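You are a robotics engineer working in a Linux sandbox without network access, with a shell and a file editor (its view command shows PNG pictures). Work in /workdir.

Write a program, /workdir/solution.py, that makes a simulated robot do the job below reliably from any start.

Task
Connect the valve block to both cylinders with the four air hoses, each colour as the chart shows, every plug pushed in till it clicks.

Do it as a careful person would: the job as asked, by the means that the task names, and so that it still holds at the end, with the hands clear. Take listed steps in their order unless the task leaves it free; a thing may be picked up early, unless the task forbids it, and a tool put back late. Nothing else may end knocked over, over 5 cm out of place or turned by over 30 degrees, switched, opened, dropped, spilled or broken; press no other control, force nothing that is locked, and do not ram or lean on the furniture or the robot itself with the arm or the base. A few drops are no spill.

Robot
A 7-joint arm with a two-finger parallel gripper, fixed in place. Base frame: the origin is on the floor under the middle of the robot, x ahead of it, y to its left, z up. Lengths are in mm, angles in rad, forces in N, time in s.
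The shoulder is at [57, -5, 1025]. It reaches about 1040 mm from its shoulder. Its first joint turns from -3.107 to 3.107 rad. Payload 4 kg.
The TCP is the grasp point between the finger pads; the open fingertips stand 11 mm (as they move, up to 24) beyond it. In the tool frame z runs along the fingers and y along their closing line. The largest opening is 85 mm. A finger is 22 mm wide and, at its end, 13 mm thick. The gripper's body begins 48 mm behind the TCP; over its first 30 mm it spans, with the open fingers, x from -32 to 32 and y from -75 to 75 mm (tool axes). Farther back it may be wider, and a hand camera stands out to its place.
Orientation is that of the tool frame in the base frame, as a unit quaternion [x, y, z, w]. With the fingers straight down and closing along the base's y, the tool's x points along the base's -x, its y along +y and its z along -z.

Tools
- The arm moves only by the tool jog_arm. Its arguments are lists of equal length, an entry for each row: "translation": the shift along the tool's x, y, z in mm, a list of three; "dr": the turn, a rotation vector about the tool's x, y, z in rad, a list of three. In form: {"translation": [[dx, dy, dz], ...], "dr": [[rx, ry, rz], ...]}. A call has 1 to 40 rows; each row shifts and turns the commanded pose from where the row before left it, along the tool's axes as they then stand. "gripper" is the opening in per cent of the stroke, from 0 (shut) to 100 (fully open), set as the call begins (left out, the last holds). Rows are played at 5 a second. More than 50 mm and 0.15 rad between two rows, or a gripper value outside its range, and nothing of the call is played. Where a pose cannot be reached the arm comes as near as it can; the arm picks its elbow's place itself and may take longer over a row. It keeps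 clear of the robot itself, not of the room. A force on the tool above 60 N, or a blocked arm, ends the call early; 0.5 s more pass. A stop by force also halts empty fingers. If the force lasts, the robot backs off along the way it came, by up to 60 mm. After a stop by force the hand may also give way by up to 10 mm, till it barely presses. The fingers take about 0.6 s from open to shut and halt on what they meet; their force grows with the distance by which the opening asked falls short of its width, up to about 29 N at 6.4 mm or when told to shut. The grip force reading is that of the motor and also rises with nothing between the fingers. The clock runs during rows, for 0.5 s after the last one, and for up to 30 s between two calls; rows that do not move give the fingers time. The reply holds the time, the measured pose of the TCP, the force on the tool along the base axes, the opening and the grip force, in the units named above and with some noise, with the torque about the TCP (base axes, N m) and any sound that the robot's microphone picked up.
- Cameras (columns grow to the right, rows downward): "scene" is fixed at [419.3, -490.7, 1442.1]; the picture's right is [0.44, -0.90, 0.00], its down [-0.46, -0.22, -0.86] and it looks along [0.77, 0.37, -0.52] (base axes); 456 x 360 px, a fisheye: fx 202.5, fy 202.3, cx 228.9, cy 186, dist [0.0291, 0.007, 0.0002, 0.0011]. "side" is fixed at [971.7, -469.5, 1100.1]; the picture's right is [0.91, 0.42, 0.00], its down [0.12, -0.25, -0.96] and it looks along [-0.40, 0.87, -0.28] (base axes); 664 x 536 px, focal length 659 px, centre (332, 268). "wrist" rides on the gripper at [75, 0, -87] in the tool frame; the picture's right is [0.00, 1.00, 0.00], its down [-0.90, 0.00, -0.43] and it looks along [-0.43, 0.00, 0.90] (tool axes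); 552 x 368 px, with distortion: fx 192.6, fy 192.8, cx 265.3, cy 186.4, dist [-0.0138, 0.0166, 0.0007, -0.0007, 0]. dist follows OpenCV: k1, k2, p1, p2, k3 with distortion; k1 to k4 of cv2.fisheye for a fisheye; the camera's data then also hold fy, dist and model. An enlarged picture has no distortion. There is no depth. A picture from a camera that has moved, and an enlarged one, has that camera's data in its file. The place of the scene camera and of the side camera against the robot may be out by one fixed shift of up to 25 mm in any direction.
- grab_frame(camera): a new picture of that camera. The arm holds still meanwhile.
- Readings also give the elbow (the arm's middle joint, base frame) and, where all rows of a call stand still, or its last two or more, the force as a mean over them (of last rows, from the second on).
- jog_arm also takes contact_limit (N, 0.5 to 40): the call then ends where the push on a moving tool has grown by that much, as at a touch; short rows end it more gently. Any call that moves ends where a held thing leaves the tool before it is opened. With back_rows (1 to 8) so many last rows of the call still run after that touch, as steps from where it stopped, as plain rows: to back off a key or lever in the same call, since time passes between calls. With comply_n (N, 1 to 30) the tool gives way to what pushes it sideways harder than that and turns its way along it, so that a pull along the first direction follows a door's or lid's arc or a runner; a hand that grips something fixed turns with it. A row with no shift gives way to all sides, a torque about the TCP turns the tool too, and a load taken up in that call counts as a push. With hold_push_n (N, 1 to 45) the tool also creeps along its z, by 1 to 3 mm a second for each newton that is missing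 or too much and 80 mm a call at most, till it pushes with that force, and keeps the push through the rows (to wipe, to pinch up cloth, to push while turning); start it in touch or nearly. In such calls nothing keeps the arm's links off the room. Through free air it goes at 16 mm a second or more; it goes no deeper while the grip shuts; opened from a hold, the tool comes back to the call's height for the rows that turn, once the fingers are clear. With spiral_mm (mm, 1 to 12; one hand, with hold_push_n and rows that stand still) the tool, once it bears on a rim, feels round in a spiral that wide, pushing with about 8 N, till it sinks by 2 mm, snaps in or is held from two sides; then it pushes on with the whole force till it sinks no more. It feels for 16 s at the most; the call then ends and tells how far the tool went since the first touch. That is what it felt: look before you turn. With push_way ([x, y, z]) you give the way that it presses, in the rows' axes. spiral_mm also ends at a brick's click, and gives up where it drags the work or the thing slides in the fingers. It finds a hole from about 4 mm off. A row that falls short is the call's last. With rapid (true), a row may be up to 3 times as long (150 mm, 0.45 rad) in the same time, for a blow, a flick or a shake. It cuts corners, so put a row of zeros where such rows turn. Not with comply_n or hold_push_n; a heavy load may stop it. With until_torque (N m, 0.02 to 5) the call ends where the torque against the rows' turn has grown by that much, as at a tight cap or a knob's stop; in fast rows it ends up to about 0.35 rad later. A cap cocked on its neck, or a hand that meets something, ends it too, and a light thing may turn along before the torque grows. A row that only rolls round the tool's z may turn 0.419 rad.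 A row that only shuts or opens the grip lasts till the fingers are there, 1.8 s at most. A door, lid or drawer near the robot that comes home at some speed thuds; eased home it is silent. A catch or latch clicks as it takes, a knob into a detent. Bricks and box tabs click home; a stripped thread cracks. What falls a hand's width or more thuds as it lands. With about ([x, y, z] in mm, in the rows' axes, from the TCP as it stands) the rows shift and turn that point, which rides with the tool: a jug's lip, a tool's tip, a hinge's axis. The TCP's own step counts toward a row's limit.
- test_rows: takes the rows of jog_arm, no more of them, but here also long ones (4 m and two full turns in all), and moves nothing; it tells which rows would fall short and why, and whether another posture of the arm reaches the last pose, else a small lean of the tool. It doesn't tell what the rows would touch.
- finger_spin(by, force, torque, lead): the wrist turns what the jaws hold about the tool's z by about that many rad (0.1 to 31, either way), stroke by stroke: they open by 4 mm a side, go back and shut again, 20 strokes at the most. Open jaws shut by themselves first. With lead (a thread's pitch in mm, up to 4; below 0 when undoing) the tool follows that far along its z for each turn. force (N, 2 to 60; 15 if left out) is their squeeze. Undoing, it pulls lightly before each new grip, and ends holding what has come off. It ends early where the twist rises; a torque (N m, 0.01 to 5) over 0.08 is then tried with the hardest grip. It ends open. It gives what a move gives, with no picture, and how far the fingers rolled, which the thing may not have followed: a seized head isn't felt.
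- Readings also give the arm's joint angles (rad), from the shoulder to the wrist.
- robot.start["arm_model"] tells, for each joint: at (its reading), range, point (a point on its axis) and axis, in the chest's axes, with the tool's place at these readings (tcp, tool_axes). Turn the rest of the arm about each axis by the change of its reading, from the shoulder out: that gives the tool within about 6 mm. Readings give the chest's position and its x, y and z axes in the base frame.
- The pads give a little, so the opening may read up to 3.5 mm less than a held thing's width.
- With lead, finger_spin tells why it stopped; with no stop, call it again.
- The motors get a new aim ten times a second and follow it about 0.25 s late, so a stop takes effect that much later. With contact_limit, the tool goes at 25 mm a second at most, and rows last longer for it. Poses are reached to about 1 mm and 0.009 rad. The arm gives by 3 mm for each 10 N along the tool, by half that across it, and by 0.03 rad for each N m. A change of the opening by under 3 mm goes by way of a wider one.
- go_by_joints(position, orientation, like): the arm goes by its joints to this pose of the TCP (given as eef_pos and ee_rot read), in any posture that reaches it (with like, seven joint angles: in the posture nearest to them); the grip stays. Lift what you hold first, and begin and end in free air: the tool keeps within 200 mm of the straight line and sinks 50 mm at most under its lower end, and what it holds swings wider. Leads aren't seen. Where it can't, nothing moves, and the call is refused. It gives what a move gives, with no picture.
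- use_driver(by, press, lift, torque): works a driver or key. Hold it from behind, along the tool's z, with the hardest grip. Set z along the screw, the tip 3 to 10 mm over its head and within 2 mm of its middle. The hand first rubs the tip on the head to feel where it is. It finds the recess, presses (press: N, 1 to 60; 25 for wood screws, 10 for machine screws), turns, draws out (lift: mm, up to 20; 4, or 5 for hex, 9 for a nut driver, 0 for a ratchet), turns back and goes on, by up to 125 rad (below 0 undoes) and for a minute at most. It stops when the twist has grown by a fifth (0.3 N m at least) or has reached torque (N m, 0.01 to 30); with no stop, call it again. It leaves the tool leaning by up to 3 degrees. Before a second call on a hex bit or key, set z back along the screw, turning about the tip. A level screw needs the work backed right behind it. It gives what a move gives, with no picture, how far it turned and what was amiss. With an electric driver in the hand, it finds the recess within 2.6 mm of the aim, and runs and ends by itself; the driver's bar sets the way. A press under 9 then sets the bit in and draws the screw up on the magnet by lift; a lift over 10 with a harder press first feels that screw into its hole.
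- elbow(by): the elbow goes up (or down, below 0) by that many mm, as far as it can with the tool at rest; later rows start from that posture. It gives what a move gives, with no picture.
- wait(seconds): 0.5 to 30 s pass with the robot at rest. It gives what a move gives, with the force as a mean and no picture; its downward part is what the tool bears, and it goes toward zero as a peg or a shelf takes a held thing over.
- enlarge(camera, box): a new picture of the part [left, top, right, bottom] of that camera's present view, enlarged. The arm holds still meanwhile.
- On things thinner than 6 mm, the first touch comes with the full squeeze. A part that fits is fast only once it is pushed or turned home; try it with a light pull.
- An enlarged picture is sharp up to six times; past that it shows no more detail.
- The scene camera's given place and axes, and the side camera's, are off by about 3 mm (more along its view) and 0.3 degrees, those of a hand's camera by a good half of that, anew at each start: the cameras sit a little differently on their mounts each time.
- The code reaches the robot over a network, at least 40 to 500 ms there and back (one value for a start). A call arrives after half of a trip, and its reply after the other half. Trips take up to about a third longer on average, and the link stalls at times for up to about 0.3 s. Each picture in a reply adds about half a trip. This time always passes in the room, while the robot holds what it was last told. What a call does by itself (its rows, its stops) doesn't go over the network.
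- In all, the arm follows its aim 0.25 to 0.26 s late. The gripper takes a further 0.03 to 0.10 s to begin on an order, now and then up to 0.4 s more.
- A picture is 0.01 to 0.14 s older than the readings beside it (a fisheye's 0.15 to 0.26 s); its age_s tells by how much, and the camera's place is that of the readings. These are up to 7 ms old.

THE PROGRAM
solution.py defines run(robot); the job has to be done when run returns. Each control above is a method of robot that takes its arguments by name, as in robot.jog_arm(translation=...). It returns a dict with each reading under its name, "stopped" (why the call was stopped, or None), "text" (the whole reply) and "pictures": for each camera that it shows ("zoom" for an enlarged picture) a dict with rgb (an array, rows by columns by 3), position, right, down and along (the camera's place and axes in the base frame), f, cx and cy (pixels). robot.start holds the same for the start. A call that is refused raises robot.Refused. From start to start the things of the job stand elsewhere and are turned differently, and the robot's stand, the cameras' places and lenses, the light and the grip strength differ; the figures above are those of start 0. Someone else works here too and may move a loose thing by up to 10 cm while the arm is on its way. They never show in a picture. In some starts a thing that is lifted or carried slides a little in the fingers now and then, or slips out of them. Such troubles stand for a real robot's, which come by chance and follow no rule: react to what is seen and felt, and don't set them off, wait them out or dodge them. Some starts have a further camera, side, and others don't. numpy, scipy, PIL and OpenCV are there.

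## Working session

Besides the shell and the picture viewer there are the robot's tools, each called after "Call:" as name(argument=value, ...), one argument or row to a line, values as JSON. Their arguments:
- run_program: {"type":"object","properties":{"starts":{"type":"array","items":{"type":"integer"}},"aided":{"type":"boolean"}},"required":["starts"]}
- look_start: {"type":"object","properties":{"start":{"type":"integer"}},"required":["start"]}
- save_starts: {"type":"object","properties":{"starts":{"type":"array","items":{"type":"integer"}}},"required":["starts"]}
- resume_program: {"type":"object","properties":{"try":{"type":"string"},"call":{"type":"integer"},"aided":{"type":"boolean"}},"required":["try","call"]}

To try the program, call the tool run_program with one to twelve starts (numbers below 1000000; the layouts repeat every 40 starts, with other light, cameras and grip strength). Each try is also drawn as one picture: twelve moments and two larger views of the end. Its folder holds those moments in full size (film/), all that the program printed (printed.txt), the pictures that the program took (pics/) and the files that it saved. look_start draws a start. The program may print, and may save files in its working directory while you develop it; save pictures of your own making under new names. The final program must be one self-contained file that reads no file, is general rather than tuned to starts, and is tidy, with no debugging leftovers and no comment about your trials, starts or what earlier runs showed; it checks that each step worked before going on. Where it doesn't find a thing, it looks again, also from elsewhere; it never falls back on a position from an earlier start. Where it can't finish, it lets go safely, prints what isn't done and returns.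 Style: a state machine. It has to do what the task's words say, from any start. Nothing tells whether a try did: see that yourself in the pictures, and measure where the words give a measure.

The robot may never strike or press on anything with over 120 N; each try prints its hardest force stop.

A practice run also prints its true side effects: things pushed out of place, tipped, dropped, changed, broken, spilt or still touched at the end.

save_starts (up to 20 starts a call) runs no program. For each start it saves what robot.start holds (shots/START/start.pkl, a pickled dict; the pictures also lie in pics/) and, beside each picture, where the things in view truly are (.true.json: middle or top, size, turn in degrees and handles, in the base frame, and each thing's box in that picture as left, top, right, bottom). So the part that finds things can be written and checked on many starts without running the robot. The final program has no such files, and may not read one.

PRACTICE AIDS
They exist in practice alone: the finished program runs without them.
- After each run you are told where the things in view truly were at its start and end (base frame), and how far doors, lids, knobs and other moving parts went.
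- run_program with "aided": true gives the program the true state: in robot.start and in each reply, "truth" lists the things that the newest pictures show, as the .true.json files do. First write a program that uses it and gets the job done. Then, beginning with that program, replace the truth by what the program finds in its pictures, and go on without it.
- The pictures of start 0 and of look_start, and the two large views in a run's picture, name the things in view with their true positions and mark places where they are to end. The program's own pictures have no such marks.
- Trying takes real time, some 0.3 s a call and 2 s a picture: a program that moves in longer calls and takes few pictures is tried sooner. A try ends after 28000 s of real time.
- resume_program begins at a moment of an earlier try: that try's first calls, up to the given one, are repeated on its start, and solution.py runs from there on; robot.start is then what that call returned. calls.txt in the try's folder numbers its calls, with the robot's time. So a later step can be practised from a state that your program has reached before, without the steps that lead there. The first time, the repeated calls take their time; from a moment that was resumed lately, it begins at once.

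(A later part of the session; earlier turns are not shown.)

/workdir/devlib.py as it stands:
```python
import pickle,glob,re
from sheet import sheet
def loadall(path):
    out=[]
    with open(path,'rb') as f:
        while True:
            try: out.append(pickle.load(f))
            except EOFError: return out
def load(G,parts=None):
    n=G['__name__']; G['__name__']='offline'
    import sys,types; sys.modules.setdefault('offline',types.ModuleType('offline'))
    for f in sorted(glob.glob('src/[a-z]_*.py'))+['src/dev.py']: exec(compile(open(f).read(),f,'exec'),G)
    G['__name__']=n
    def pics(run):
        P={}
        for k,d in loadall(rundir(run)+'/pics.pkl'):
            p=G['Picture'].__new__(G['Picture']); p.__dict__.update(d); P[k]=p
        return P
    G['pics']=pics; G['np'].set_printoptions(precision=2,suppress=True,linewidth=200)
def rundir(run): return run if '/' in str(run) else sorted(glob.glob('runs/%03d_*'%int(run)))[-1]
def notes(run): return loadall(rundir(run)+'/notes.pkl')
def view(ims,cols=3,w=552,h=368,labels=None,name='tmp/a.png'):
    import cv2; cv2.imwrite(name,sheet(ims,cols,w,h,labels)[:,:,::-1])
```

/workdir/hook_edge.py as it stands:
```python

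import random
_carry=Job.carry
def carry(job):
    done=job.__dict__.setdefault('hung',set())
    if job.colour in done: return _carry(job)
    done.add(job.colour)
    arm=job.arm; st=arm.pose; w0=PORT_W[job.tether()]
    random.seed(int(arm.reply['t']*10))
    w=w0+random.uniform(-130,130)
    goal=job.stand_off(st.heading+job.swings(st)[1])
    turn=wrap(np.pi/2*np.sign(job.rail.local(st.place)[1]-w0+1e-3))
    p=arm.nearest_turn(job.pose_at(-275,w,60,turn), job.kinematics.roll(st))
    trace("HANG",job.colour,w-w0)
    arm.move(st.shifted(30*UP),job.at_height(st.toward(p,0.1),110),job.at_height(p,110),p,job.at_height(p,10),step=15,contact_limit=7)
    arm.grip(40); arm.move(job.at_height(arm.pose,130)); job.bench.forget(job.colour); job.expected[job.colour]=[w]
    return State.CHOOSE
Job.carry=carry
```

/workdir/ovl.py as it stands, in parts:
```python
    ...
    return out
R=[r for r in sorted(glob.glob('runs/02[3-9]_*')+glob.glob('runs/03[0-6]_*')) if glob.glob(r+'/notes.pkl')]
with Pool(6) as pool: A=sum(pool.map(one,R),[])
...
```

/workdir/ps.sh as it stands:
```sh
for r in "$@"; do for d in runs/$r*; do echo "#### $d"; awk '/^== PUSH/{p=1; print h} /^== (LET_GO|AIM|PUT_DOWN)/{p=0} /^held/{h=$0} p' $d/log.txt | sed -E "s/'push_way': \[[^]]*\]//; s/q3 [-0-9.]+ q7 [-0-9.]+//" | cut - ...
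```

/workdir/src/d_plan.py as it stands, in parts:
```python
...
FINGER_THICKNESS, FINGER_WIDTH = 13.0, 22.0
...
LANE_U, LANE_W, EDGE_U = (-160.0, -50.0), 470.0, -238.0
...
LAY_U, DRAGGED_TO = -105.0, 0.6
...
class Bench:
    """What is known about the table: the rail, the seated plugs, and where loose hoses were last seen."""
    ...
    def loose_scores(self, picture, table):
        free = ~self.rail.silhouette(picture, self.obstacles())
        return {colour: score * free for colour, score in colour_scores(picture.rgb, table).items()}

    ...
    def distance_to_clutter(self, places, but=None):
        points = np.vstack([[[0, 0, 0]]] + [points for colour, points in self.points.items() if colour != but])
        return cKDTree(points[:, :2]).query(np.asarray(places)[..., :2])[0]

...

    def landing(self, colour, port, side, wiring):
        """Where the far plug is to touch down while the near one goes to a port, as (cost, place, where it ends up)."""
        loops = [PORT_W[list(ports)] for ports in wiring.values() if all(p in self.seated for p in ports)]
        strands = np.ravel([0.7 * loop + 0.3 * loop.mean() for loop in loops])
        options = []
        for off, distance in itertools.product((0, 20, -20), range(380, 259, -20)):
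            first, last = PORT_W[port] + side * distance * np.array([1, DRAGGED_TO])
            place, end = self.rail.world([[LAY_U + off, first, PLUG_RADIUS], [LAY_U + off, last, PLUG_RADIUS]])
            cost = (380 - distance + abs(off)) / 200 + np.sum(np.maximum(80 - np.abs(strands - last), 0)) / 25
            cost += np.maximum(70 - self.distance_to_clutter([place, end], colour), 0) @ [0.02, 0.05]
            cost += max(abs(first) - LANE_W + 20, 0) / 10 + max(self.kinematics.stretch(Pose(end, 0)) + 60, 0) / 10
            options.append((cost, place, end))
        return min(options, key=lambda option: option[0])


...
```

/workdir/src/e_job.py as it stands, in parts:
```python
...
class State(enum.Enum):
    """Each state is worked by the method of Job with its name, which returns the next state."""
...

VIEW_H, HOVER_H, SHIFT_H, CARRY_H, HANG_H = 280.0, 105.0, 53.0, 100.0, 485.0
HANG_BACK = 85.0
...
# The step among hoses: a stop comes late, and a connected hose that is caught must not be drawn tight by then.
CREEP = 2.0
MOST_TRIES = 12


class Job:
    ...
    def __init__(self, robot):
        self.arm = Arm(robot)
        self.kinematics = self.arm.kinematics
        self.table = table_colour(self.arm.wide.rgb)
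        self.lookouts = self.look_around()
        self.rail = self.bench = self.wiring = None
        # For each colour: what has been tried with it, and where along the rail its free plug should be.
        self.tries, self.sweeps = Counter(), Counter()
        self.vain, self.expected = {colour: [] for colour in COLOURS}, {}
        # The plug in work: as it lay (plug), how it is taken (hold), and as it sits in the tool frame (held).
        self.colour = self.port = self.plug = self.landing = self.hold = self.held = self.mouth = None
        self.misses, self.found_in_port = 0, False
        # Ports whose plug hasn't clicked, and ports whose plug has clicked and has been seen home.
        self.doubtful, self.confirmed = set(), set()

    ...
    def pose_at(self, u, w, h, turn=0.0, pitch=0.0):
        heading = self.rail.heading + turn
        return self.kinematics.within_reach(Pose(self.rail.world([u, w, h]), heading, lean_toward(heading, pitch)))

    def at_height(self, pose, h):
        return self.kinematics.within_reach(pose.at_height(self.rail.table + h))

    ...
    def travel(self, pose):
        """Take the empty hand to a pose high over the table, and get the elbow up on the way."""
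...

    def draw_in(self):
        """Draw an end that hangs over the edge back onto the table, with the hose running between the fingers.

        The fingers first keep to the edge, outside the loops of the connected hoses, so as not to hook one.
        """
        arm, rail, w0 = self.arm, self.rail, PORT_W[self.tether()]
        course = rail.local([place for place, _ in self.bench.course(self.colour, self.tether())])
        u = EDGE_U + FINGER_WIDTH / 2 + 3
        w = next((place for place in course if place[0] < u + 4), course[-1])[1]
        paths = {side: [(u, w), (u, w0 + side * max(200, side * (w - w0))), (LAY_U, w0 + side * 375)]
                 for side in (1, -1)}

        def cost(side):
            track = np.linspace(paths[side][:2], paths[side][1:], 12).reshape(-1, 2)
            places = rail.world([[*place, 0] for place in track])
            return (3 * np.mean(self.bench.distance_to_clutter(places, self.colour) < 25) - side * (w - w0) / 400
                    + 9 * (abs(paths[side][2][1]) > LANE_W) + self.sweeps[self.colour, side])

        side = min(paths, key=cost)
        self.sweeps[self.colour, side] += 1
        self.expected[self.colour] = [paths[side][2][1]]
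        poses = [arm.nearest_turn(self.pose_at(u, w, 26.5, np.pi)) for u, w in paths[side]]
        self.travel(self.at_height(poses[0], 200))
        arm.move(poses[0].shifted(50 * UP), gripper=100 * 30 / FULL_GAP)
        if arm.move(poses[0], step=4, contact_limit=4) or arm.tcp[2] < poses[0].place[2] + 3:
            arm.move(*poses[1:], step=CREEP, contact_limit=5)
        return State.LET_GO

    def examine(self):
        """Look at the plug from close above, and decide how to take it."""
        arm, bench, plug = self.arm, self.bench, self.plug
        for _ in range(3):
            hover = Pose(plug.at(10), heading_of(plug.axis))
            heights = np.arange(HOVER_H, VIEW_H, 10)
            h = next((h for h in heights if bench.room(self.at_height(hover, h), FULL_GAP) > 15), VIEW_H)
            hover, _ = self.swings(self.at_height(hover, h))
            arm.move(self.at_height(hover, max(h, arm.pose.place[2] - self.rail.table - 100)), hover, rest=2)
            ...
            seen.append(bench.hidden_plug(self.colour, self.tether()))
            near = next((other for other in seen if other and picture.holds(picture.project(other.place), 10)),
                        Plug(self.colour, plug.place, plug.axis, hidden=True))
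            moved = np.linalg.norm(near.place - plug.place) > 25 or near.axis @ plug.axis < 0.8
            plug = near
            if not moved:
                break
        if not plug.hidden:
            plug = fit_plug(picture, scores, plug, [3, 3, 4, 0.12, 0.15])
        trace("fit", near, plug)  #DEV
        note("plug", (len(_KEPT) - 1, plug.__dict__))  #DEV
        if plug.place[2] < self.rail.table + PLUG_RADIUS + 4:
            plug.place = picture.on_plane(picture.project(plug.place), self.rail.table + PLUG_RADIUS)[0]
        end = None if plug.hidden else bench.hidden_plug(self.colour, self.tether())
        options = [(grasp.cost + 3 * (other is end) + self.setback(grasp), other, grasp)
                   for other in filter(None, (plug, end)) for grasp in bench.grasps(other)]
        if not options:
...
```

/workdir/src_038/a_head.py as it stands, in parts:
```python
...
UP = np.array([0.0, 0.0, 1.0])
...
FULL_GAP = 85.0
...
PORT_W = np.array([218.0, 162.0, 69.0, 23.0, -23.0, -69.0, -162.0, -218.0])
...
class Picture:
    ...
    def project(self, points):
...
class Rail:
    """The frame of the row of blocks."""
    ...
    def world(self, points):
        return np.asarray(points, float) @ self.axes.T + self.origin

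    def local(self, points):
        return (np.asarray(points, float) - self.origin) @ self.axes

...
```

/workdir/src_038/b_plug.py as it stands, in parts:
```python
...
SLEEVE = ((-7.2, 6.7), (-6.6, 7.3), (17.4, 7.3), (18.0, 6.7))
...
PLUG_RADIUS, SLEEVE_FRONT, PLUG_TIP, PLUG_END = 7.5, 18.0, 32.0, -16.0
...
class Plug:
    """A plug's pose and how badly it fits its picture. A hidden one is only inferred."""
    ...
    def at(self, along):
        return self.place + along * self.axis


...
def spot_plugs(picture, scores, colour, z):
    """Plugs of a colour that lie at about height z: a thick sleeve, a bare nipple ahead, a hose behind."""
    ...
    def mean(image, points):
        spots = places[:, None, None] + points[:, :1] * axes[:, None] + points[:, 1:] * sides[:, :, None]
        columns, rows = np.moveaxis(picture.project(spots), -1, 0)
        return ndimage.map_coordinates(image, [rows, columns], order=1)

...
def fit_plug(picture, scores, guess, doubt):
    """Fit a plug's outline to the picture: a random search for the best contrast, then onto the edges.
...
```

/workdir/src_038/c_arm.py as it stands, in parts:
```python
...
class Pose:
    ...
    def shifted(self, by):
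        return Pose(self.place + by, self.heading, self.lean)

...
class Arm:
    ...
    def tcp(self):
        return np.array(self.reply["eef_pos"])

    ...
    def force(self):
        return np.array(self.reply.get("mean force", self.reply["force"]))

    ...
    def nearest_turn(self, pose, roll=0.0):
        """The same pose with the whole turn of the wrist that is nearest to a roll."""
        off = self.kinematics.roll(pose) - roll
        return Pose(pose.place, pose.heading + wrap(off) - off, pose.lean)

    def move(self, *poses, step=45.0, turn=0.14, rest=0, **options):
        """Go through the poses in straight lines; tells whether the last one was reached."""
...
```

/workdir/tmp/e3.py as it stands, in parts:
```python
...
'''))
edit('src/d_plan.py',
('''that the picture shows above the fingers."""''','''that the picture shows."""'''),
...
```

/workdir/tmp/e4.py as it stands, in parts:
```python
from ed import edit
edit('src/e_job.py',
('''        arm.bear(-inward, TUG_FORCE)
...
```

```bash
cd /workdir && awk '/^== EXAMINE/{n++} n==1' runs/040_start15/log.txt | sed -E "s/q3 [-0-9.]+ q7 [-0-9.]+//" | cut -c1-210 | head -70; python3 ls.py 040 | grep -n "PUT_DOWN\|LOST\|thud\|MISS" | cut -c1-330
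```

```text
== EXAMINE yellow 0
  64 move P([-17.8 234.6 105.0] -7 l0.00)  err[0.2 0.6 0.8] F[0.1 -0.1 -1.2] gap 84.9  
pic 013_plug
fit yellow([-26.9 239.0 7.5] h-7 s0 m0.05) yellow([-32.4 239.0 11.0] h-7 s-7 m0.21)
grasp P([-31.3 238.8 24.5] -7 l0.00) 29.00 15.00 True 0.00
== GRASP yellow 0
  66 move P([-31.3 238.8 105.0] -7 l0.00) {'gripper': np.float64(34.11764705882353)} err[1.2 -0.4 0.3] F[0.2 0.7 0.2] gap 28.1  
  67 move P([-31.3 238.8 74.5] -7 l0.00)  err[0.0 0.5 1.4] F[0.6 0.7 0.0] gap 28.1  
  69 move P([-31.3 238.8 46.5] -7 l0.00)  err[-0.6 0.5 2.1] F[0.5 0.3 -0.5] gap 28.1  
  70 move P([-30.7 238.3 44.4] -7 l0.00)  err[-0.2 -0.3 1.1] F[0.3 -0.0 -0.1] gap 28.1  
  71 move P([-31.1 239.1 45.4] -7 l0.00)  err[0.3 -0.2 1.0] F[0.2 0.1 -0.3] gap 28.1  
  73 move P([-31.1 239.1 30.4] -7 l0.00) {'contact_limit': 4} err[-0.8 0.2 1.0] F[0.3 0.3 0.2] gap 28.1  
  75 move P([-31.1 239.1 23.4] -7 l0.00) {'contact_limit': 3} err[-0.1 0.2 0.6] F[1.0 -0.5 -0.4] gap 28.1  
  76 move P([-31.1 239.1 23.4] -7 l0.00) {'gripper': 0.0} err[0.0 0.1 0.7] F[-0.2 0.2 -0.0] gap 14.7  
== HOIST yellow 0
  82 move P([-40.0 230.7 485.0] -7 l0.14)  err[2.0 -1.9 0.2] F[-0.5 0.7 -0.7] gap 14.7  
  89 move P([-44.9 -202.1 485.0] -49 l0.14)  err[-0.3 -0.9 0.5] F[0.1 -0.2 -0.7] gap 14.7  
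  97 move P([-58.0 218.0 100.0] 0 l0.00)  err[-0.1 0.2 -0.1] F[-0.4 -0.1 0.0] gap 14.7  
== AIM yellow 0
  99 move P([-60.0 218.0 57.1] 0 l0.13)  err[-0.3 -0.0 1.0] F[-0.3 -0.0 -0.3] gap 14.7  
pic 014_held
held [-1.8 2.5 16.6] [-99.2 -0.2 12.7] 0.29
  101 move P([-61.9 215.6 56.8] 0 l0.13)  err[-0.4 -0.2 1.0] F[-0.2 0.0 -0.1] gap 14.7  
pic 015_held
held [-4.0 2.5 19.9] [-99.9 -0.4 5.4] 0.30
  104 move P([-63.1 215.7 60.1] 0 l0.05)  err[-0.1 0.1 0.6] F[0.1 -0.0 0.3] gap 14.7  
pic 016_held
held [-3.6 2.3 19.2] [-99.8 -0.4 5.9] 0.30
bore 0 0.90 0.53 0.07 -0.17
  105 move P([-40.9 215.9 60.0] 0 l0.06)  err[-0.2 0.7 0.6] F[-0.9 -0.1 -0.0] gap 14.7  
  107 move P([-40.6 215.2 59.3] 0 l0.06)  err[-0.3 0.9 0.5] F[-1.7 0.4 0.7] gap 14.7  
== PUSH yellow 0
  109 move P([-27.5 215.2 59.3] 0 l0.06) {'contact_limit': 10} err[-8.7 1.0 -0.6] F[-11.8 1.1 0.3] gap 14.7  rot[-0 -4 1] M[0 -2 5] | stopped in row 8: the force on the tool changed by as much as was asked; the
depth 0.35
== BACK_OUT yellow 0
MISS 0.35 [-11.8 1.1 0.3]
  112 move P([-62.5 216.1 58.8] 0 l0.04) {'contact_limit': 16} err[2.4 -0.6 -0.1] F[0.3 -0.2 -0.4] gap 14.7  
== AIM yellow 0
  113 move P([-62.8 215.8 59.5] 0 l0.06)  err[1.8 -0.3 -0.3] F[0.1 -0.0 -0.2] gap 14.7  
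pic 017_held
held [-3.5 2.4 19.5] [-100.0 0.3 2.1] 0.29
bore 0 0.90 0.53 0.26 -0.24
  115 move P([-40.0 215.8 61.7] 0 l0.02)  err[0.5 -0.1 -1.0] F[-1.7 0.1 0.7] gap 14.7  
  116 move P([-40.5 215.9 62.7] 0 l0.02)  err[1.0 0.1 -0.6] F[-1.7 0.1 0.2] gap 14.7  
  118 move P([-41.0 215.7 62.4] 0 l0.02)  err[1.7 -0.0 -0.3] F[-1.1 0.3 0.4] gap 14.7  
  119 move P([-41.7 215.8 62.0] 0 l0.02)  err[2.4 -0.1 0.2] F[-1.3 0.2 0.2] gap 14.7  
== PUSH yellow 0
  121 move P([-29.4 215.8 62.0] 0 l0.02) {'contact_limit': 10} err[-4.3 0.3 -1.1] F[-10.6 0.5 0.5] gap 14.7  rot[-0 -1 1] M[4 11 3]
depth 2.14
== BACK_OUT yellow 0
MISS 2.14 [-10.6 0.5 0.5]
  124 move P([-57.6 215.8 62.0] 0 l0.02) {'contact_limit': 16} err[3.2 -0.2 -0.0] F[-0.0 0.1 -0.2] gap 14.7  
== AIM yellow 0
  125 move P([-61.9 215.5 59.9] 0 l0.02)  err[2.8 -0.2 -0.1] F[-0.0 -0.1 -0.1] gap 14.7  
pic 018_held
held [-3.0 2.4 18.0] [-99.5 -0.4 9.8] 0.31
bore 0 0.89 0.53 0.15 -0.27
  127 move P([-40.9 215.9 56.9] 0 l0.10)  err[2.2 -0.2 -0.5] F[-2.1 -0.3 -0.1] gap 14.7  
  128 move P([-43.1 216.1 57.4] 0 l0.10)  err[2.7 -0.7 -0.1] F[-1.7 0.6 0.2] gap 14.7  
  130 move P([-43.5 216.5 57.1] 0 l0.10)  err[2.5 -0.9 0.5] F[-1.6 0.5 0.5] gap 14.7  
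  131 move P([-43.4 216.7 56.4] 0 l0.10)  err[2.9 -0.8 0.7] F[-1.6 0.4 0.6] gap 14.7  
== PUSH yellow 0
  134 move P([-30.9 216.7 56.4] 0 l0.10) {'contact_limit': 10} err[-2.9 -0.8 -1.5] F[-9.1 0.3 0.5] gap 14.7  rot[0 -9 0] M[2 4 3]
depth 2.97
== BACK_OUT yellow 0
MISS 2.97 [-9.1 0.3 0.5]
  136 move P([-59.8 216.7 56.4] 0 l0.10) {'contact_limit': 16} err[2.7 0.1 -0.1] F[0.3 -0.3 0.1] gap 14.7  
== PUT_DOWN yellow 0
  138 move P([-59.8 216.7 45.2] 0 l0.10)  err[2.4 -0.4 -0.3] F[-0.7 0.3 -0.8] gap 14.7  
  140 move P([-59.8 216.7 25.2] 0 l0.10) {'contact_limit': 3} err[2.5 -0.9 0.5] F[1.0 -0.1 -0.5] gap 14.7  
6:   t524 g5 [10.3 -483.4 5.9] h-164 s1 m0.09 g29/15 c0.28 l0.02 H !PUT_DOWN held [5.7 0.7 17.3] [-100.0 0.3 -2.5] 0.22
13:   t54 y0 [-32.4 239.0 11.0] h-7 s-7 m0.21 g29/15 c0.00 H !MISS 0.35 [-11.8 1.1 0.3] held [-3.6 2.3 19.2] [-99.8 -0.4 5.9] 0.30 !MISS 2.14 [-10.6 0.5 0.5] held [-3.5 2.4 19.5] [-100.0 0.3 2.1] 0.29 !MISS 2.97 [-9.1 0.3 0.5] held [-3.0 2.4 18.0] [-99.5 -0.4 9.8] 0.31 !PUT_DOWN held [-3.0 2.4 18.0] [-99.5 -0.4 9.8] 0.31
```

```bash
cd /workdir && python3 - <<'EOF'
from devlib import *; load(globals())
P=pics('runs/040_start15'); K=list(P)
sel=[k for k in K if 7<=int(k[:3])<=21]
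print(sel)
sel=[k for k in sel if int(k[:3]) in (8,9,13,14,15,19)]
view([P[k].rgb for k in sel],3,552,368,sel)
EOF
grep -n "^seen\|^way" runs/040_start15/log.txt | head -12 | cut -c1-330
```

```text
['007_over', '008_over', '009_cross', '010_cross', '011_cross', '012_cross', '013_plug', '014_held', '015_held', '016_held', '017_held', '018_held', '019_over', '020_cross', '021_cross']
32:seen (red([-161.9 -208.2 7.5] h-180 s0 m0.10) red([-162.0 -258.9 7.5] h-180 s0 m0.13) green([-66.0 -433.5 7.5] h165 s0 m0.05) green([-54.4 -385.9 7.5] h173 s0 m0.07))
35:seen (yellow([-27.3 236.0 7.5] h-7 s0 m0.09) yellow([-25.0 186.0 7.5] h173 s0 m0.10) red([-161.9 -208.2 7.5] h-180 s0 m0.10) red([-162.0 -258.9 7.5] h-180 s0 m0.13) green([-66.0 -433.5 7.5] h165 s0 m0.05) green([-54.4 -385.9 7.5] h173 s0 m0.07) blue([-130.2 450.3 7.5] h-172 s0 m0.03) blue([-124.3 399.7 7.5] h-172 s0 m0.08))
39:seen (yellow([-27.7 235.9 7.5] h-7 s0 m0.07) yellow([-27.7 186.3 7.5] h-180 s0 m0.08) red([-161.9 -208.2 7.5] h-180 s0 m0.10) red([-162.0 -258.9 7.5] h-180 s0 m0.13) green([-66.0 -433.5 7.5] h165 s0 m0.05) green([-54.4 -385.9 7.5] h173 s0 m0.07) blue([-130.1 449.7 7.5] h-172 s0 m0.03) blue([-124.1 399.6 7.5] h-172 s0 m0.05))
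42:way (6.06 blue blue([-130.1 449.7 7.5] h-172 s0 m0.03) 3) 1.90 1.61 -1.00
43:way (3.85 blue blue([-130.1 449.7 7.5] h-172 s0 m0.03) 7) 1.90 0.10 1.00
44:way (5.36 blue blue([-124.1 399.6 7.5] h-172 s0 m0.05) 3) 1.90 1.61 1.00
45:way (4.55 blue blue([-124.1 399.6 7.5] h-172 s0 m0.05) 7) 1.90 0.10 -1.00
52:way (0.17 yellow yellow([-27.7 235.9 7.5] h-7 s0 m0.07) 0) 0.00 0.17 1.00
53:way (0.90 yellow yellow([-27.7 235.9 7.5] h-7 s0 m0.07) 4) 0.00 0.20 -1.00
54:way (0.87 yellow yellow([-27.7 186.3 7.5] h-180 s0 m0.08) 0) 0.00 0.17 1.00
55:way (1.60 yellow yellow([-27.7 186.3 7.5] h-180 s0 m0.08) 4) 0.00 0.20 -1.00
136:seen (yellow([-55.8 206.4 7.5] h135 s0 m0.05) yellow([-14.9 -49.7 7.5] h128 s0 m0.22) red([-161.9 -208.2 7.5] h-180 s0 m0.10) red([-162.0 -258.9 7.5] h-180 s0 m0.13) green([-66.0 -433.5 7.5] h165 s0 m0.05) green([-54.4 -385.9 7.5] h173 s0 m0.07) blue([-123.8 401.2 7.5] h-172 s0 m0.03) blue([-129.6 449.7 7.5] h-172 s0 m0.05))
```

View /workdir/tmp/a.png

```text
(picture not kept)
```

```bash
cd /workdir && sed -n 62,225p src/b_plug.py
```

```text
        plugs.append(Plug(colour, places[k], axes[turn], float(misfit.min())))
        offsets = places[:, None] + 4.5 * axes - plugs[-1].at(4.5)
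        along = np.clip(offsets @ axes[turn], -10, 10)
        misfit[np.linalg.norm(offsets - along[..., None] * axes[turn], axis=2) < 11] = np.inf
    return plugs


def frame_of(axis):
    side = unit(np.cross(UP, axis))
    return np.column_stack([axis, side, np.cross(axis, side)])


def plug_outline(picture, place, frame):
    """A plug's outline in the picture: its points in the plug's frame, their normals, and which are the sleeve's."""
    angles = np.linspace(0, 2 * np.pi, 40, endpoint=False)
    hulls = []
    for part in (SLEEVE, NIPPLE, TAIL, STUB):
        points = np.array([[s, r * np.cos(a), r * np.sin(a)] for s, r in part for a in angles])
        pixels = picture.project(place + points @ frame.T).astype(np.float32)
        order = cv2.convexHull(pixels, returnPoints=False).ravel()
        hulls.append((points[order], pixels[order]))
    outline = []
    for k, (points, _) in enumerate(hulls[:3]):
        closed = np.vstack([points, points[:1]])
        walked = np.append(0, np.cumsum(np.linalg.norm(np.diff(closed, axis=0), axis=1)))
        steps = np.arange(0, walked[-1], (1.0, 0.5, 0.8)[k])
        even = np.column_stack([np.interp(steps, walked, closed[:, i]) for i in range(3)])
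        pixels = picture.project(place + even @ frame.T)
        tangents = unit(np.roll(pixels, -1, axis=0) - np.roll(pixels, 1, axis=0))
        for point, pixel, (dx, dy) in zip(even, pixels, tangents):
            if all(cv2.pointPolygonTest(hull, tuple(pixel), True) < -1.5 for _, hull in hulls[:k] + hulls[k + 1:]):
                outline.append([*point, dy, -dx, k == 0])
    outline = np.array(outline)
    return outline[:, :3], outline[:, 3:5], outline[:, 5] > 0


def sample(image, pixels):
    return cv2.remap(image, pixels.astype(np.float32), None, cv2.INTER_LINEAR)


def sharpest_edges(picture, pixels, normals, span):
    """Where the colour changes fastest within a span along each normal, and how much that is to be trusted."""
    offsets = np.arange(-span, span + 0.01, 0.25)
    colours = sample(cv2.GaussianBlur(picture.rgb.astype(np.float32), (0, 0), 0.9),
                     pixels[:, None] + offsets[:, None] * normals[:, None])
    change = np.linalg.norm(np.gradient(colours, 0.25, axis=1), axis=2)
    peak = np.maximum(change - 0.7 * change.max(1, keepdims=True), 1e-9)
    inner = (change.argmax(1) > 0) & (change.argmax(1) < len(offsets) - 1)
    return pixels + (peak @ offsets / peak.sum(1))[:, None] * normals, inner * np.clip(change.max(1) / 15, 0, 1)


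def fit_plug(picture, scores, guess, doubt):
    """Fit a plug's outline to the picture: a random search for the best contrast, then onto the edges.

    doubt is how far the guess may be off: along, sideways, upward, in heading and in slope.
    """
    start, doubt = frame_of(guess.axis), np.array(doubt)
    scale = (guess.place - picture.origin) @ picture.axes[:, 2] / picture.matrix[0, 0]
    own, brass = (np.clip((scores[colour] - 0.25) / 0.45, 0, 1) for colour in (guess.colour, "yellow"))

    def pose(x):
        return guess.place + x[..., :3] @ start.T, start @ Rotation.from_euler("ZY", x[..., 3:]).as_matrix()

    def pixels(x):
        place, frame = pose(x)
        return picture.project(place[..., None, :] + outline @ np.swapaxes(frame, -1, -2))

    def contrast(trials, reach):
        spots, across = pixels(trials), reach / scale * normals
        blurred = (cv2.GaussianBlur(image, (0, 0), 0.5 * reach / scale) for image in (own, brass))
        return np.where(sleeve, *(sample(image, spots - across) - sample(image, spots + across) for image in blurred))

    def off_edges(x):
        return np.append(scale * trust * np.sum((pixels(x) - edges) * normals, axis=1), 0.5 * x / doubt)

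    random, results = np.random.default_rng(0), []
    for width, coarse in ((0.3, 1.0), (0.7, 1.8), (1.0, 3.0)):
        x, spread = np.zeros(5), np.diag(width * doubt) ** 2
        for reach in np.maximum(np.linspace(coarse, 0.4, 10), 0.8):
            outline, normals, sleeve = plug_outline(picture, *pose(x))
            trials = random.multivariate_normal(x, spread, 400)
            cost = 0.003 * np.sum((trials / doubt) ** 2, axis=1) - contrast(trials, reach).mean(1)
            best = trials[np.argsort(cost)[:30]]
            x, spread = best.mean(0), 2 * np.cov(best.T)
        results.append((cost.min() + 0.005 * np.sum((x / doubt) ** 2), x))
    x = min(results, key=lambda result: result[0])[1]
    for span in (0.9, 0.6):
        outline, normals, sleeve = plug_outline(picture, *pose(x))
        edges, trust = sharpest_edges(picture, pixels(x), normals, max(span / scale, 2))
        trust *= np.clip(contrast(x[None], 1.2)[0] / 0.6, 0, 1)
        x = least_squares(off_edges, x, loss="cauchy", f_scale=0.25, x_scale=doubt, max_nfev=25).x
    place, frame = pose(x)
    return Plug(guess.colour, place, frame[:, 0], float(1 - contrast(x[None], 1.2).mean()))


def plug_in_port(picture, scores, rail, port, colour):
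    """The plug of this colour that sticks in a port, from where its sleeve begins; None if there is none."""
    along, across = np.arange(-56, 0, 0.5), np.arange(-10, 10.1, 0.5)
    spots = rail.ports[port] + patch(along, across) @ rail.axes[:, :2].T
    widths = 0.5 * np.sum(sample(scores[colour], picture.project(spots).reshape(len(along), -1, 2)) > 0.45, axis=1)
    thick = np.clip((widths - 10.5) / 3, 0, 1)
    first = max(range(12, 76), key=lambda k: thick[k:k + 12].mean() - thick[k - 12:k].mean() + thick[k:k + 36].mean())
    if widths[first:first + 36].mean() < 8:
        return None
    return Plug(colour, rail.ports[port] + (along[first] - SLEEVE[0][0]) * rail.axes[:, 0], rail.axes[:, 0])


# ---------------------------------------------------------------- the chart and the hoses

def locate_chart(picture, scores):
    """The direction in which all four colours show close together."""
    near = [ndimage.gaussian_filter((score > 0.55).astype(float), 14) for score in scores.values()]
    return picture.rays(np.unravel_index(np.argmax(np.min(near, axis=0)), near[0].shape)[::-1])[0]


def read_wiring(picture, rail):
    """The two ports of each colour, from the chart's row of eight coloured dots; None if it doesn't show."""
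    middle = picture.rgb[90:-90, 140:-140].reshape(-1, 3)
    scores = colour_scores(picture.rgb, np.median(middle[middle.sum(1) >= np.median(middle.sum(1))], axis=0))
    dots = []
    for index, colour in enumerate(COLOURS):
        depth = ndimage.gaussian_filter(ndimage.distance_transform_edt(scores[colour] > 0.45), 0.8)
        peaks = np.argwhere((depth == ndimage.maximum_filter(depth, 11)) & (depth > 2))
        peaks = peaks[np.argsort(-depth[tuple(peaks.T)])]
        peaks = [p for k, p in enumerate(peaks) if not k or np.linalg.norm(peaks[:k] - p, axis=1).min() > 8]
        dots += [(column, row, depth[row, column], index) for row, column in peaks[:7]]
    dots = np.reshape(dots, (-1, 4))
    best, least = None, np.inf
    for first, last in itertools.combinations(dots, 2):
        length = np.linalg.norm(last[:2] - first[:2])
        if length < 100:
            continue
        way = (last[:2] - first[:2]) / length
        along, off = ((dots[:, :2] - first[:2]) @ [[way[0], -way[1]], [way[1], way[0]]]).T
        inside = (np.abs(off) < 0.012 * length) & (along > -1) & (along < length + 1)
        row, gaps = dots[inside], np.diff(np.sort(along[inside]))
        if sorted(row[:, 3]) == [0, 0, 1, 1, 2, 2, 3, 3] and gaps.max() < 3 * gaps.min() and off[inside].std() < least:
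            best, least = row, off[inside].std()
    if best is None:
        return None
    rays = picture.rays(best[:, :2]) @ rail.axes
    order = best[np.argsort(-np.arctan2(rays[:, 1], rays[:, 0])), 3]
    wiring = {colour: tuple(np.flatnonzero(order == index).tolist()) for index, colour in enumerate(COLOURS)}
    return wiring if all(sum("VALVE" in PORT_NAMES[port] for port in ports) == 1 for ports in wiring.values()) else None


def cuts(picture, scores, under, over, z):
    """At how many places one hose is cut in two by another that lies across it."""
    width = 4.5 * picture.matrix[0, 0] / np.linalg.norm(picture.on_plane(picture.size / 2, z) - picture.origin)
    own = ((scores[under] > 0.5) & (scores[under] > scores[over])).astype(np.uint8)
    for plug in spot_plugs(picture, scores, under, z + PLUG_RADIUS):
        cv2.line(own, *picture.project([plug.at(0), plug.at(-20)]).astype(int).tolist(), 1, int(2 * width))
    labels, _ = ndimage.label(own, np.ones((3, 3)))
    labels[np.bincount(labels.ravel())[labels] < width ** 2] = 0
    size = 2 * int(width) + 1
    highest = ndimage.maximum_filter(labels, size)
    lowest = ndimage.minimum_filter(np.where(labels, labels, labels.max() + 1), size)
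    return ndimage.label((lowest < highest) & (scores[over] > 0.6))[1]
```

```bash
cd /workdir && cat > rev.py <<'EOF'
from devlib import *; load(globals())
import sys,glob,time
from multiprocessing import Pool
def one(r):
    out=[]
    try: N=notes(r); o,h,c,t=dict(N)['rail']; P=pics(r)
    except Exception as e: return out
    rail=Rail(o,h); K=list(P)
    for name,x in N:
        if name!='plug': continue
        k,d=x; p=P[K[k]]; plug=Plug(**d)
        if plug.hidden or (plug.colour!='yellow' and plug.misfit<0.16): continue
        b=Bench(rail,None); sc=b.loose_scores(p,t)
        near=sorted(spot_plugs(p,sc,plug.colour,rail.table+PLUG_RADIUS),key=lambda q:np.linalg.norm(q.place-plug.place))
        if not near: continue
        g=near[0]; t0=time.process_time()
        a=fit_plug(p,sc,g,[3,3,4,0.12,0.15]); z=fit_plug(p,sc,Plug(g.colour,g.at(10.8),-g.axis),[3,3,4,0.12,0.15])
        c=p.project(plug.at(5)).astype(int); im=np.pad(p.rgb,((110,110),(110,110),(0,0)))[c[1]:c[1]+220,c[0]:c[0]+220].copy()
        q=(p.project(a.at(32))-c+110).astype(int); cv2.circle(im,tuple(q.tolist()),4,(255,0,255),-1)
        out.append((round(z.misfit-a.misfit,2),round(a.misfit,2),r[5:],plug.colour,im,time.process_time()-t0))
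    return out
R=[r for r in sorted(glob.glob('runs/02[3-9]_*')+glob.glob('runs/03[0-6]_*')+glob.glob('runs/040_*')) if glob.glob(r+'/notes.pkl')]
with Pool(2) as pool: A=sum(pool.map(one,R),[])
A.sort(key=lambda a:a[0])
print(len(A),np.mean([a[5] for a in A]),np.percentile([a[0] for a in A],[1,5,10,25,50,90])); print([a[:2] for a in A[:30]])
B=[a for a in A[:24] if a[4].shape==(220,220,3)]
view([a[4] for a in B],8,220,220,['%.2f %.2f %s'%(a[0],a[1],a[2].replace('start','')) for a in B])
EOF
time OMP_NUM_THREADS=1 python3 rev.py
```

```text
227 0.5328877575374446 [-0.12 -0.03  0.09  0.11  0.11  0.13]
[(-0.22, 0.4), (-0.2, 0.4), (-0.12, 0.31), (-0.11, 0.21), (-0.1, 0.27), (-0.1, 0.28), (-0.09, 0.27), (-0.09, 0.37), (-0.06, 0.25), (-0.05, 0.26), (-0.05, 0.26), (-0.04, 0.4), (-0.02, 0.39), (-0.02, 0.43), (-0.01, 0.46), (-0.0, 0.21), (0.02, 0.17), (0.03, 0.17), (0.04, 0.16), (0.06, 0.22), (0.07, 0.15), (0.08, 0.14), (0.08, 0.14), (0.09, 0.12), (0.09, 0.13), (0.09, 0.12), (0.09, 0.12), (0.09, 0.13), (0.09, 0.12), (0.09, 0.34)]
real	1m16.734s
user	2m11.966s
sys	0m3.264s
```

View /workdir/tmp/a.png

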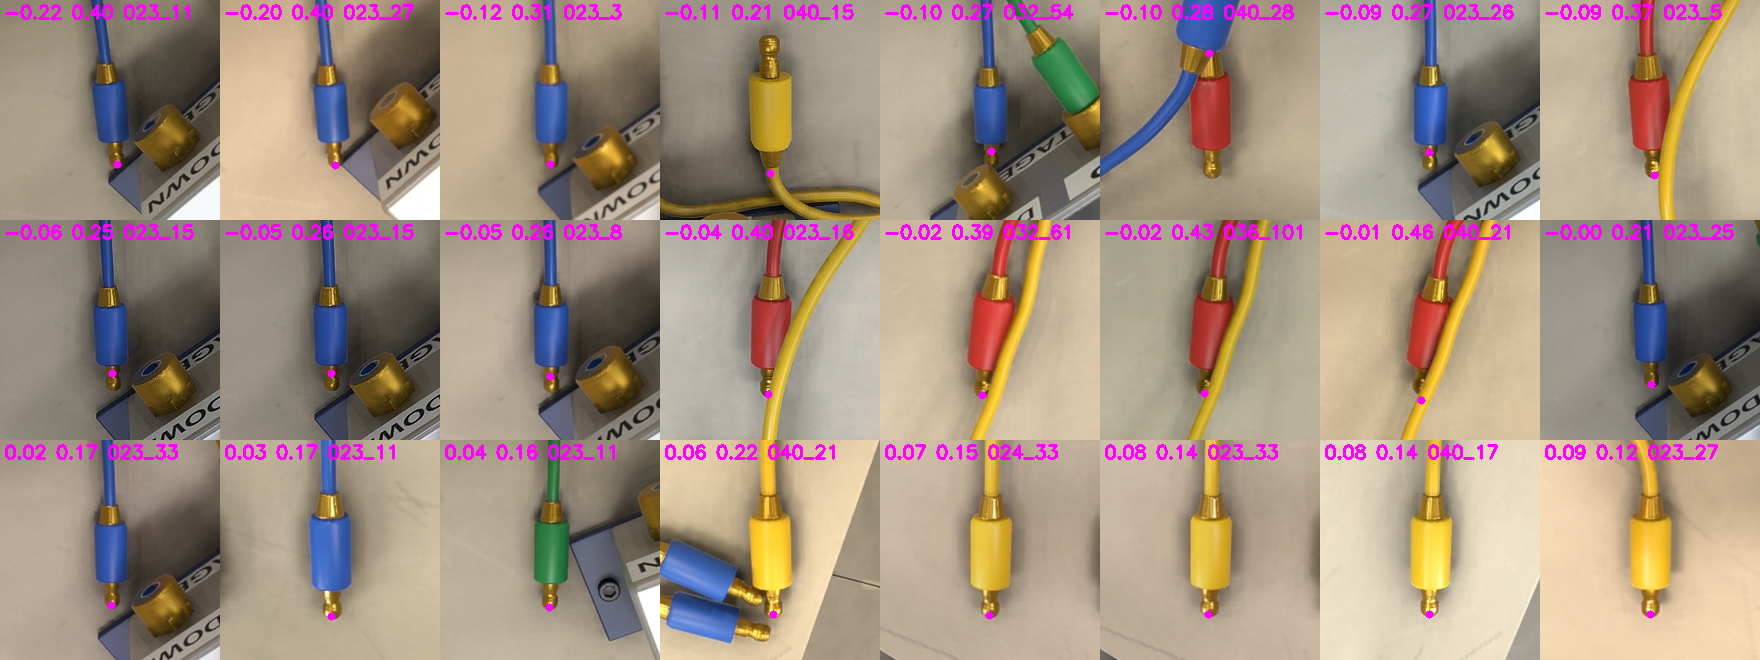

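```bash
cd /workdir && grep -n "== EXAMINE red 2" -A24 runs/040_start21/log.txt | grep "fit\|grasp\|shift\|gripper': 0\|contact_limit': 6" | cut -c1-190 | head -24; python3 - <<'EOF'
def sub(f,a,b):
    s=open(f).read(); assert s.count(a)==1,(f,a,s.count(a)); open(f,'w').write(s.replace(a,b))
B,P,J='src/b_plug.py','src/d_plan.py','src/e_job.py'
sub(B,'''def plug_in_port(''','''def fit_lying_plug(picture, scores, guess):
    """Fit a plug on the table; a yellow one both ways round, since its hose looks much like a brass nipple."""
    guesses = [guess]
    if guess.colour == "yellow":
        guesses.append(Plug(guess.colour, guess.at(SLEEVE[0][0] + SLEEVE_FRONT), -guess.axis))
    fits = [fit_plug(picture, scores, guess, [3, 3, 4, 0.12, 0.15]) for guess in guesses]
    return min(fits, key=lambda plug: plug.misfit)


def plug_in_port(''')
sub(J,"plug = fit_plug(picture, scores, plug, [3, 3, 4, 0.12, 0.15])","plug = fit_lying_plug(picture, scores, plug)")
s=open(J).read()
a=s.index("    def draw_in(self):"); b=s.index("    def examine(self):")
s=s[:a]+'''    def draw_in(self):
        """Draw an end that hangs over the edge back onto the table, with the hose running between the fingers."""
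        arm, tether = self.arm, self.tether()
        side, path = min(self.bench.sweeps(self.colour, tether),
                         key=lambda sweep: sweep[2] + self.swept[self.colour, sweep[0]])[:2]
        self.swept[self.colour, side] += 1
        self.expected[self.colour] = [path[-1][1]]
        first, *rest = (arm.nearest_turn(self.pose_at(u, w, SWEEP_H, np.pi)) for u, w in path)
        self.travel(self.at_height(first, 200))
        arm.move(first.shifted(50 * UP), gripper=100 * 30 / FULL_GAP)
        if not arm.move(first, step=4, contact_limit=4) and arm.tcp[2] > first.place[2] + 3:
            return State.LET_GO
        for pose in rest:
            for _ in range(MOST_SNAGS):
                if arm.move(pose, step=CREEP, contact_limit=5):
                    break
                arm.move(arm.pose, rest=3)
                if np.linalg.norm(arm.force[:2]) > TAUT_FORCE:
                    return State.LET_GO
            else:
                return State.LET_GO
        return State.LET_GO

'''+s[b:]
open(J,'w').write(s)
sub(J,"self.tries, self.sweeps = Counter(), Counter()","self.tries, self.swept = Counter(), Counter()")
sub(J,"VIEW_H, HOVER_H, SHIFT_H, CARRY_H, HANG_H = 280.0, 105.0, 53.0, 100.0, 485.0","VIEW_H, HOVER_H, SWEEP_H, SHIFT_H, CARRY_H, HANG_H = 280.0, 105.0, 26.5, 53.0, 100.0, 485.0")
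sub(J,'''CREEP = 2.0
''','''CREEP = 2.0
# A hose that is drawn in may snag on the table's edge; a pull that lasts tells that some hose is taut.
MOST_SNAGS, TAUT_FORCE = 6, 3.0
''')
sub(P,'''    def landing(self''','''    def sweeps(self, colour, tether):
        """Ways for the fingers to draw in a hose that hangs over the edge, as (side, corners as (u, w), cost).

        They start at the edge, outside the loops of the connected hoses, and keep to it so as not to hook one.
        """
        course = self.rail.local([place for place, _ in self.course(colour, tether)])
        u = EDGE_U + FINGER_WIDTH / 2 + 3
        w = next((place for place in course if place[0] < u + 4), course[-1])[1]
        for side, along_edge in itertools.product((1, -1), (0, 80, 160, 240)):
            turn, end = PORT_W[tether] + side * np.array([max(along_edge, side * (w - PORT_W[tether])), 350])
            path = np.array([(u, w), (u, turn), (LAY_U, end)])
            track = np.vstack([np.linspace(a, b, int(np.linalg.norm(b - a) / 10) + 1) for a, b in zip(path, path[1:])])
            near = self.distance_to_clutter(self.rail.world(np.pad(track, ((0, 0), (0, 1)))), colour) < 28
            crossing = near @ np.where(track[:, 0] > u + 10, 0.3, 0.05)
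            yield side, path, crossing + len(track) / 50 + 9 * (abs(end) > LANE_W)

    def landing(self''')
EOF
./build.sh hook_edge.py
```

```text
467-fit red([-118.4 18.5 7.5] h-15 s0 m0.38) red([-124.2 21.6 8.5] h-23 s14 m0.46)
468-grasp P([-192.6 185.1 23.8] -56 l0.00) 18.50 4.50 False 2.95
480-  613 move P([-192.7 184.2 23.8] -56 l0.00) {'gripper': 0.0} err[0.0 0.0 -0.2] F[0.0 0.0 0.1] gap 3.7 q3 -0.4 q7 1.38 
482-shift P([-212.7 164.2 23.8] -56 l0.00)
483-  620 move P([-212.7 164.2 53.0] -56 l0.00) {'contact_limit': 6} err[1.3 -1.1 -0.4] F[0.4 0.2 0.2] gap 3.7 q3 -0.4 q7 1.41 
505-fit red([-125.6 20.2 7.5] h-8 s0 m0.24) red([-125.7 21.8 5.9] h-15 s0 m0.34)
506-grasp P([-155.4 29.2 23.8] -22 l0.00) 13.50 4.50 False 3.85
515-  658 move P([-154.3 29.2 28.1] -22 l0.00) {'gripper': 0.0} err[-0.7 -0.8 0.2] F[0.3 -0.1 0.2] gap 4.2 q3 -0.5 q7 2.24 
517-shift P([-174.3 9.2 28.1] -22 l0.00)
518-  664 move P([-174.3 9.2 53.0] -22 l0.00) {'contact_limit': 6} err[-0.6 0.2 0.6] F[1.4 -0.7 -0.6] gap 4.2 q3 -0.5 q7 2.29 
534-fit red([-146.8 -0.9 7.5] h-23 s0 m0.01) red([-148.0 -1.4 7.4] h-19 s0 m0.10)
535-grasp P([-149.7 -0.8 25.2] -19 l0.10) 28.92 15.00 True 0.00
542-  696 move P([-149.7 -0.8 25.2] -19 l0.10) {'gripper': 0.0} err[-0.4 0.1 0.4] F[-0.1 -0.1 0.4] gap 15.0 q3 -0.5 q7 2.21 
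598-fit red([-92.0 -146.8 7.5] h-30 s0 m0.01) red([-93.4 -144.8 7.1] h-30 s0 m0.10)
599-grasp P([-95.1 -143.8 25.2] -30 l0.11) 29.00 15.00 True 0.00
607-  823 move P([-94.7 -141.1 25.0] -30 l0.11) {'gripper': 0.0} err[0.6 -2.5 -0.1] F[0.0 0.1 -0.1] gap 15.1 q3 -0.6 q7 2.35 
```

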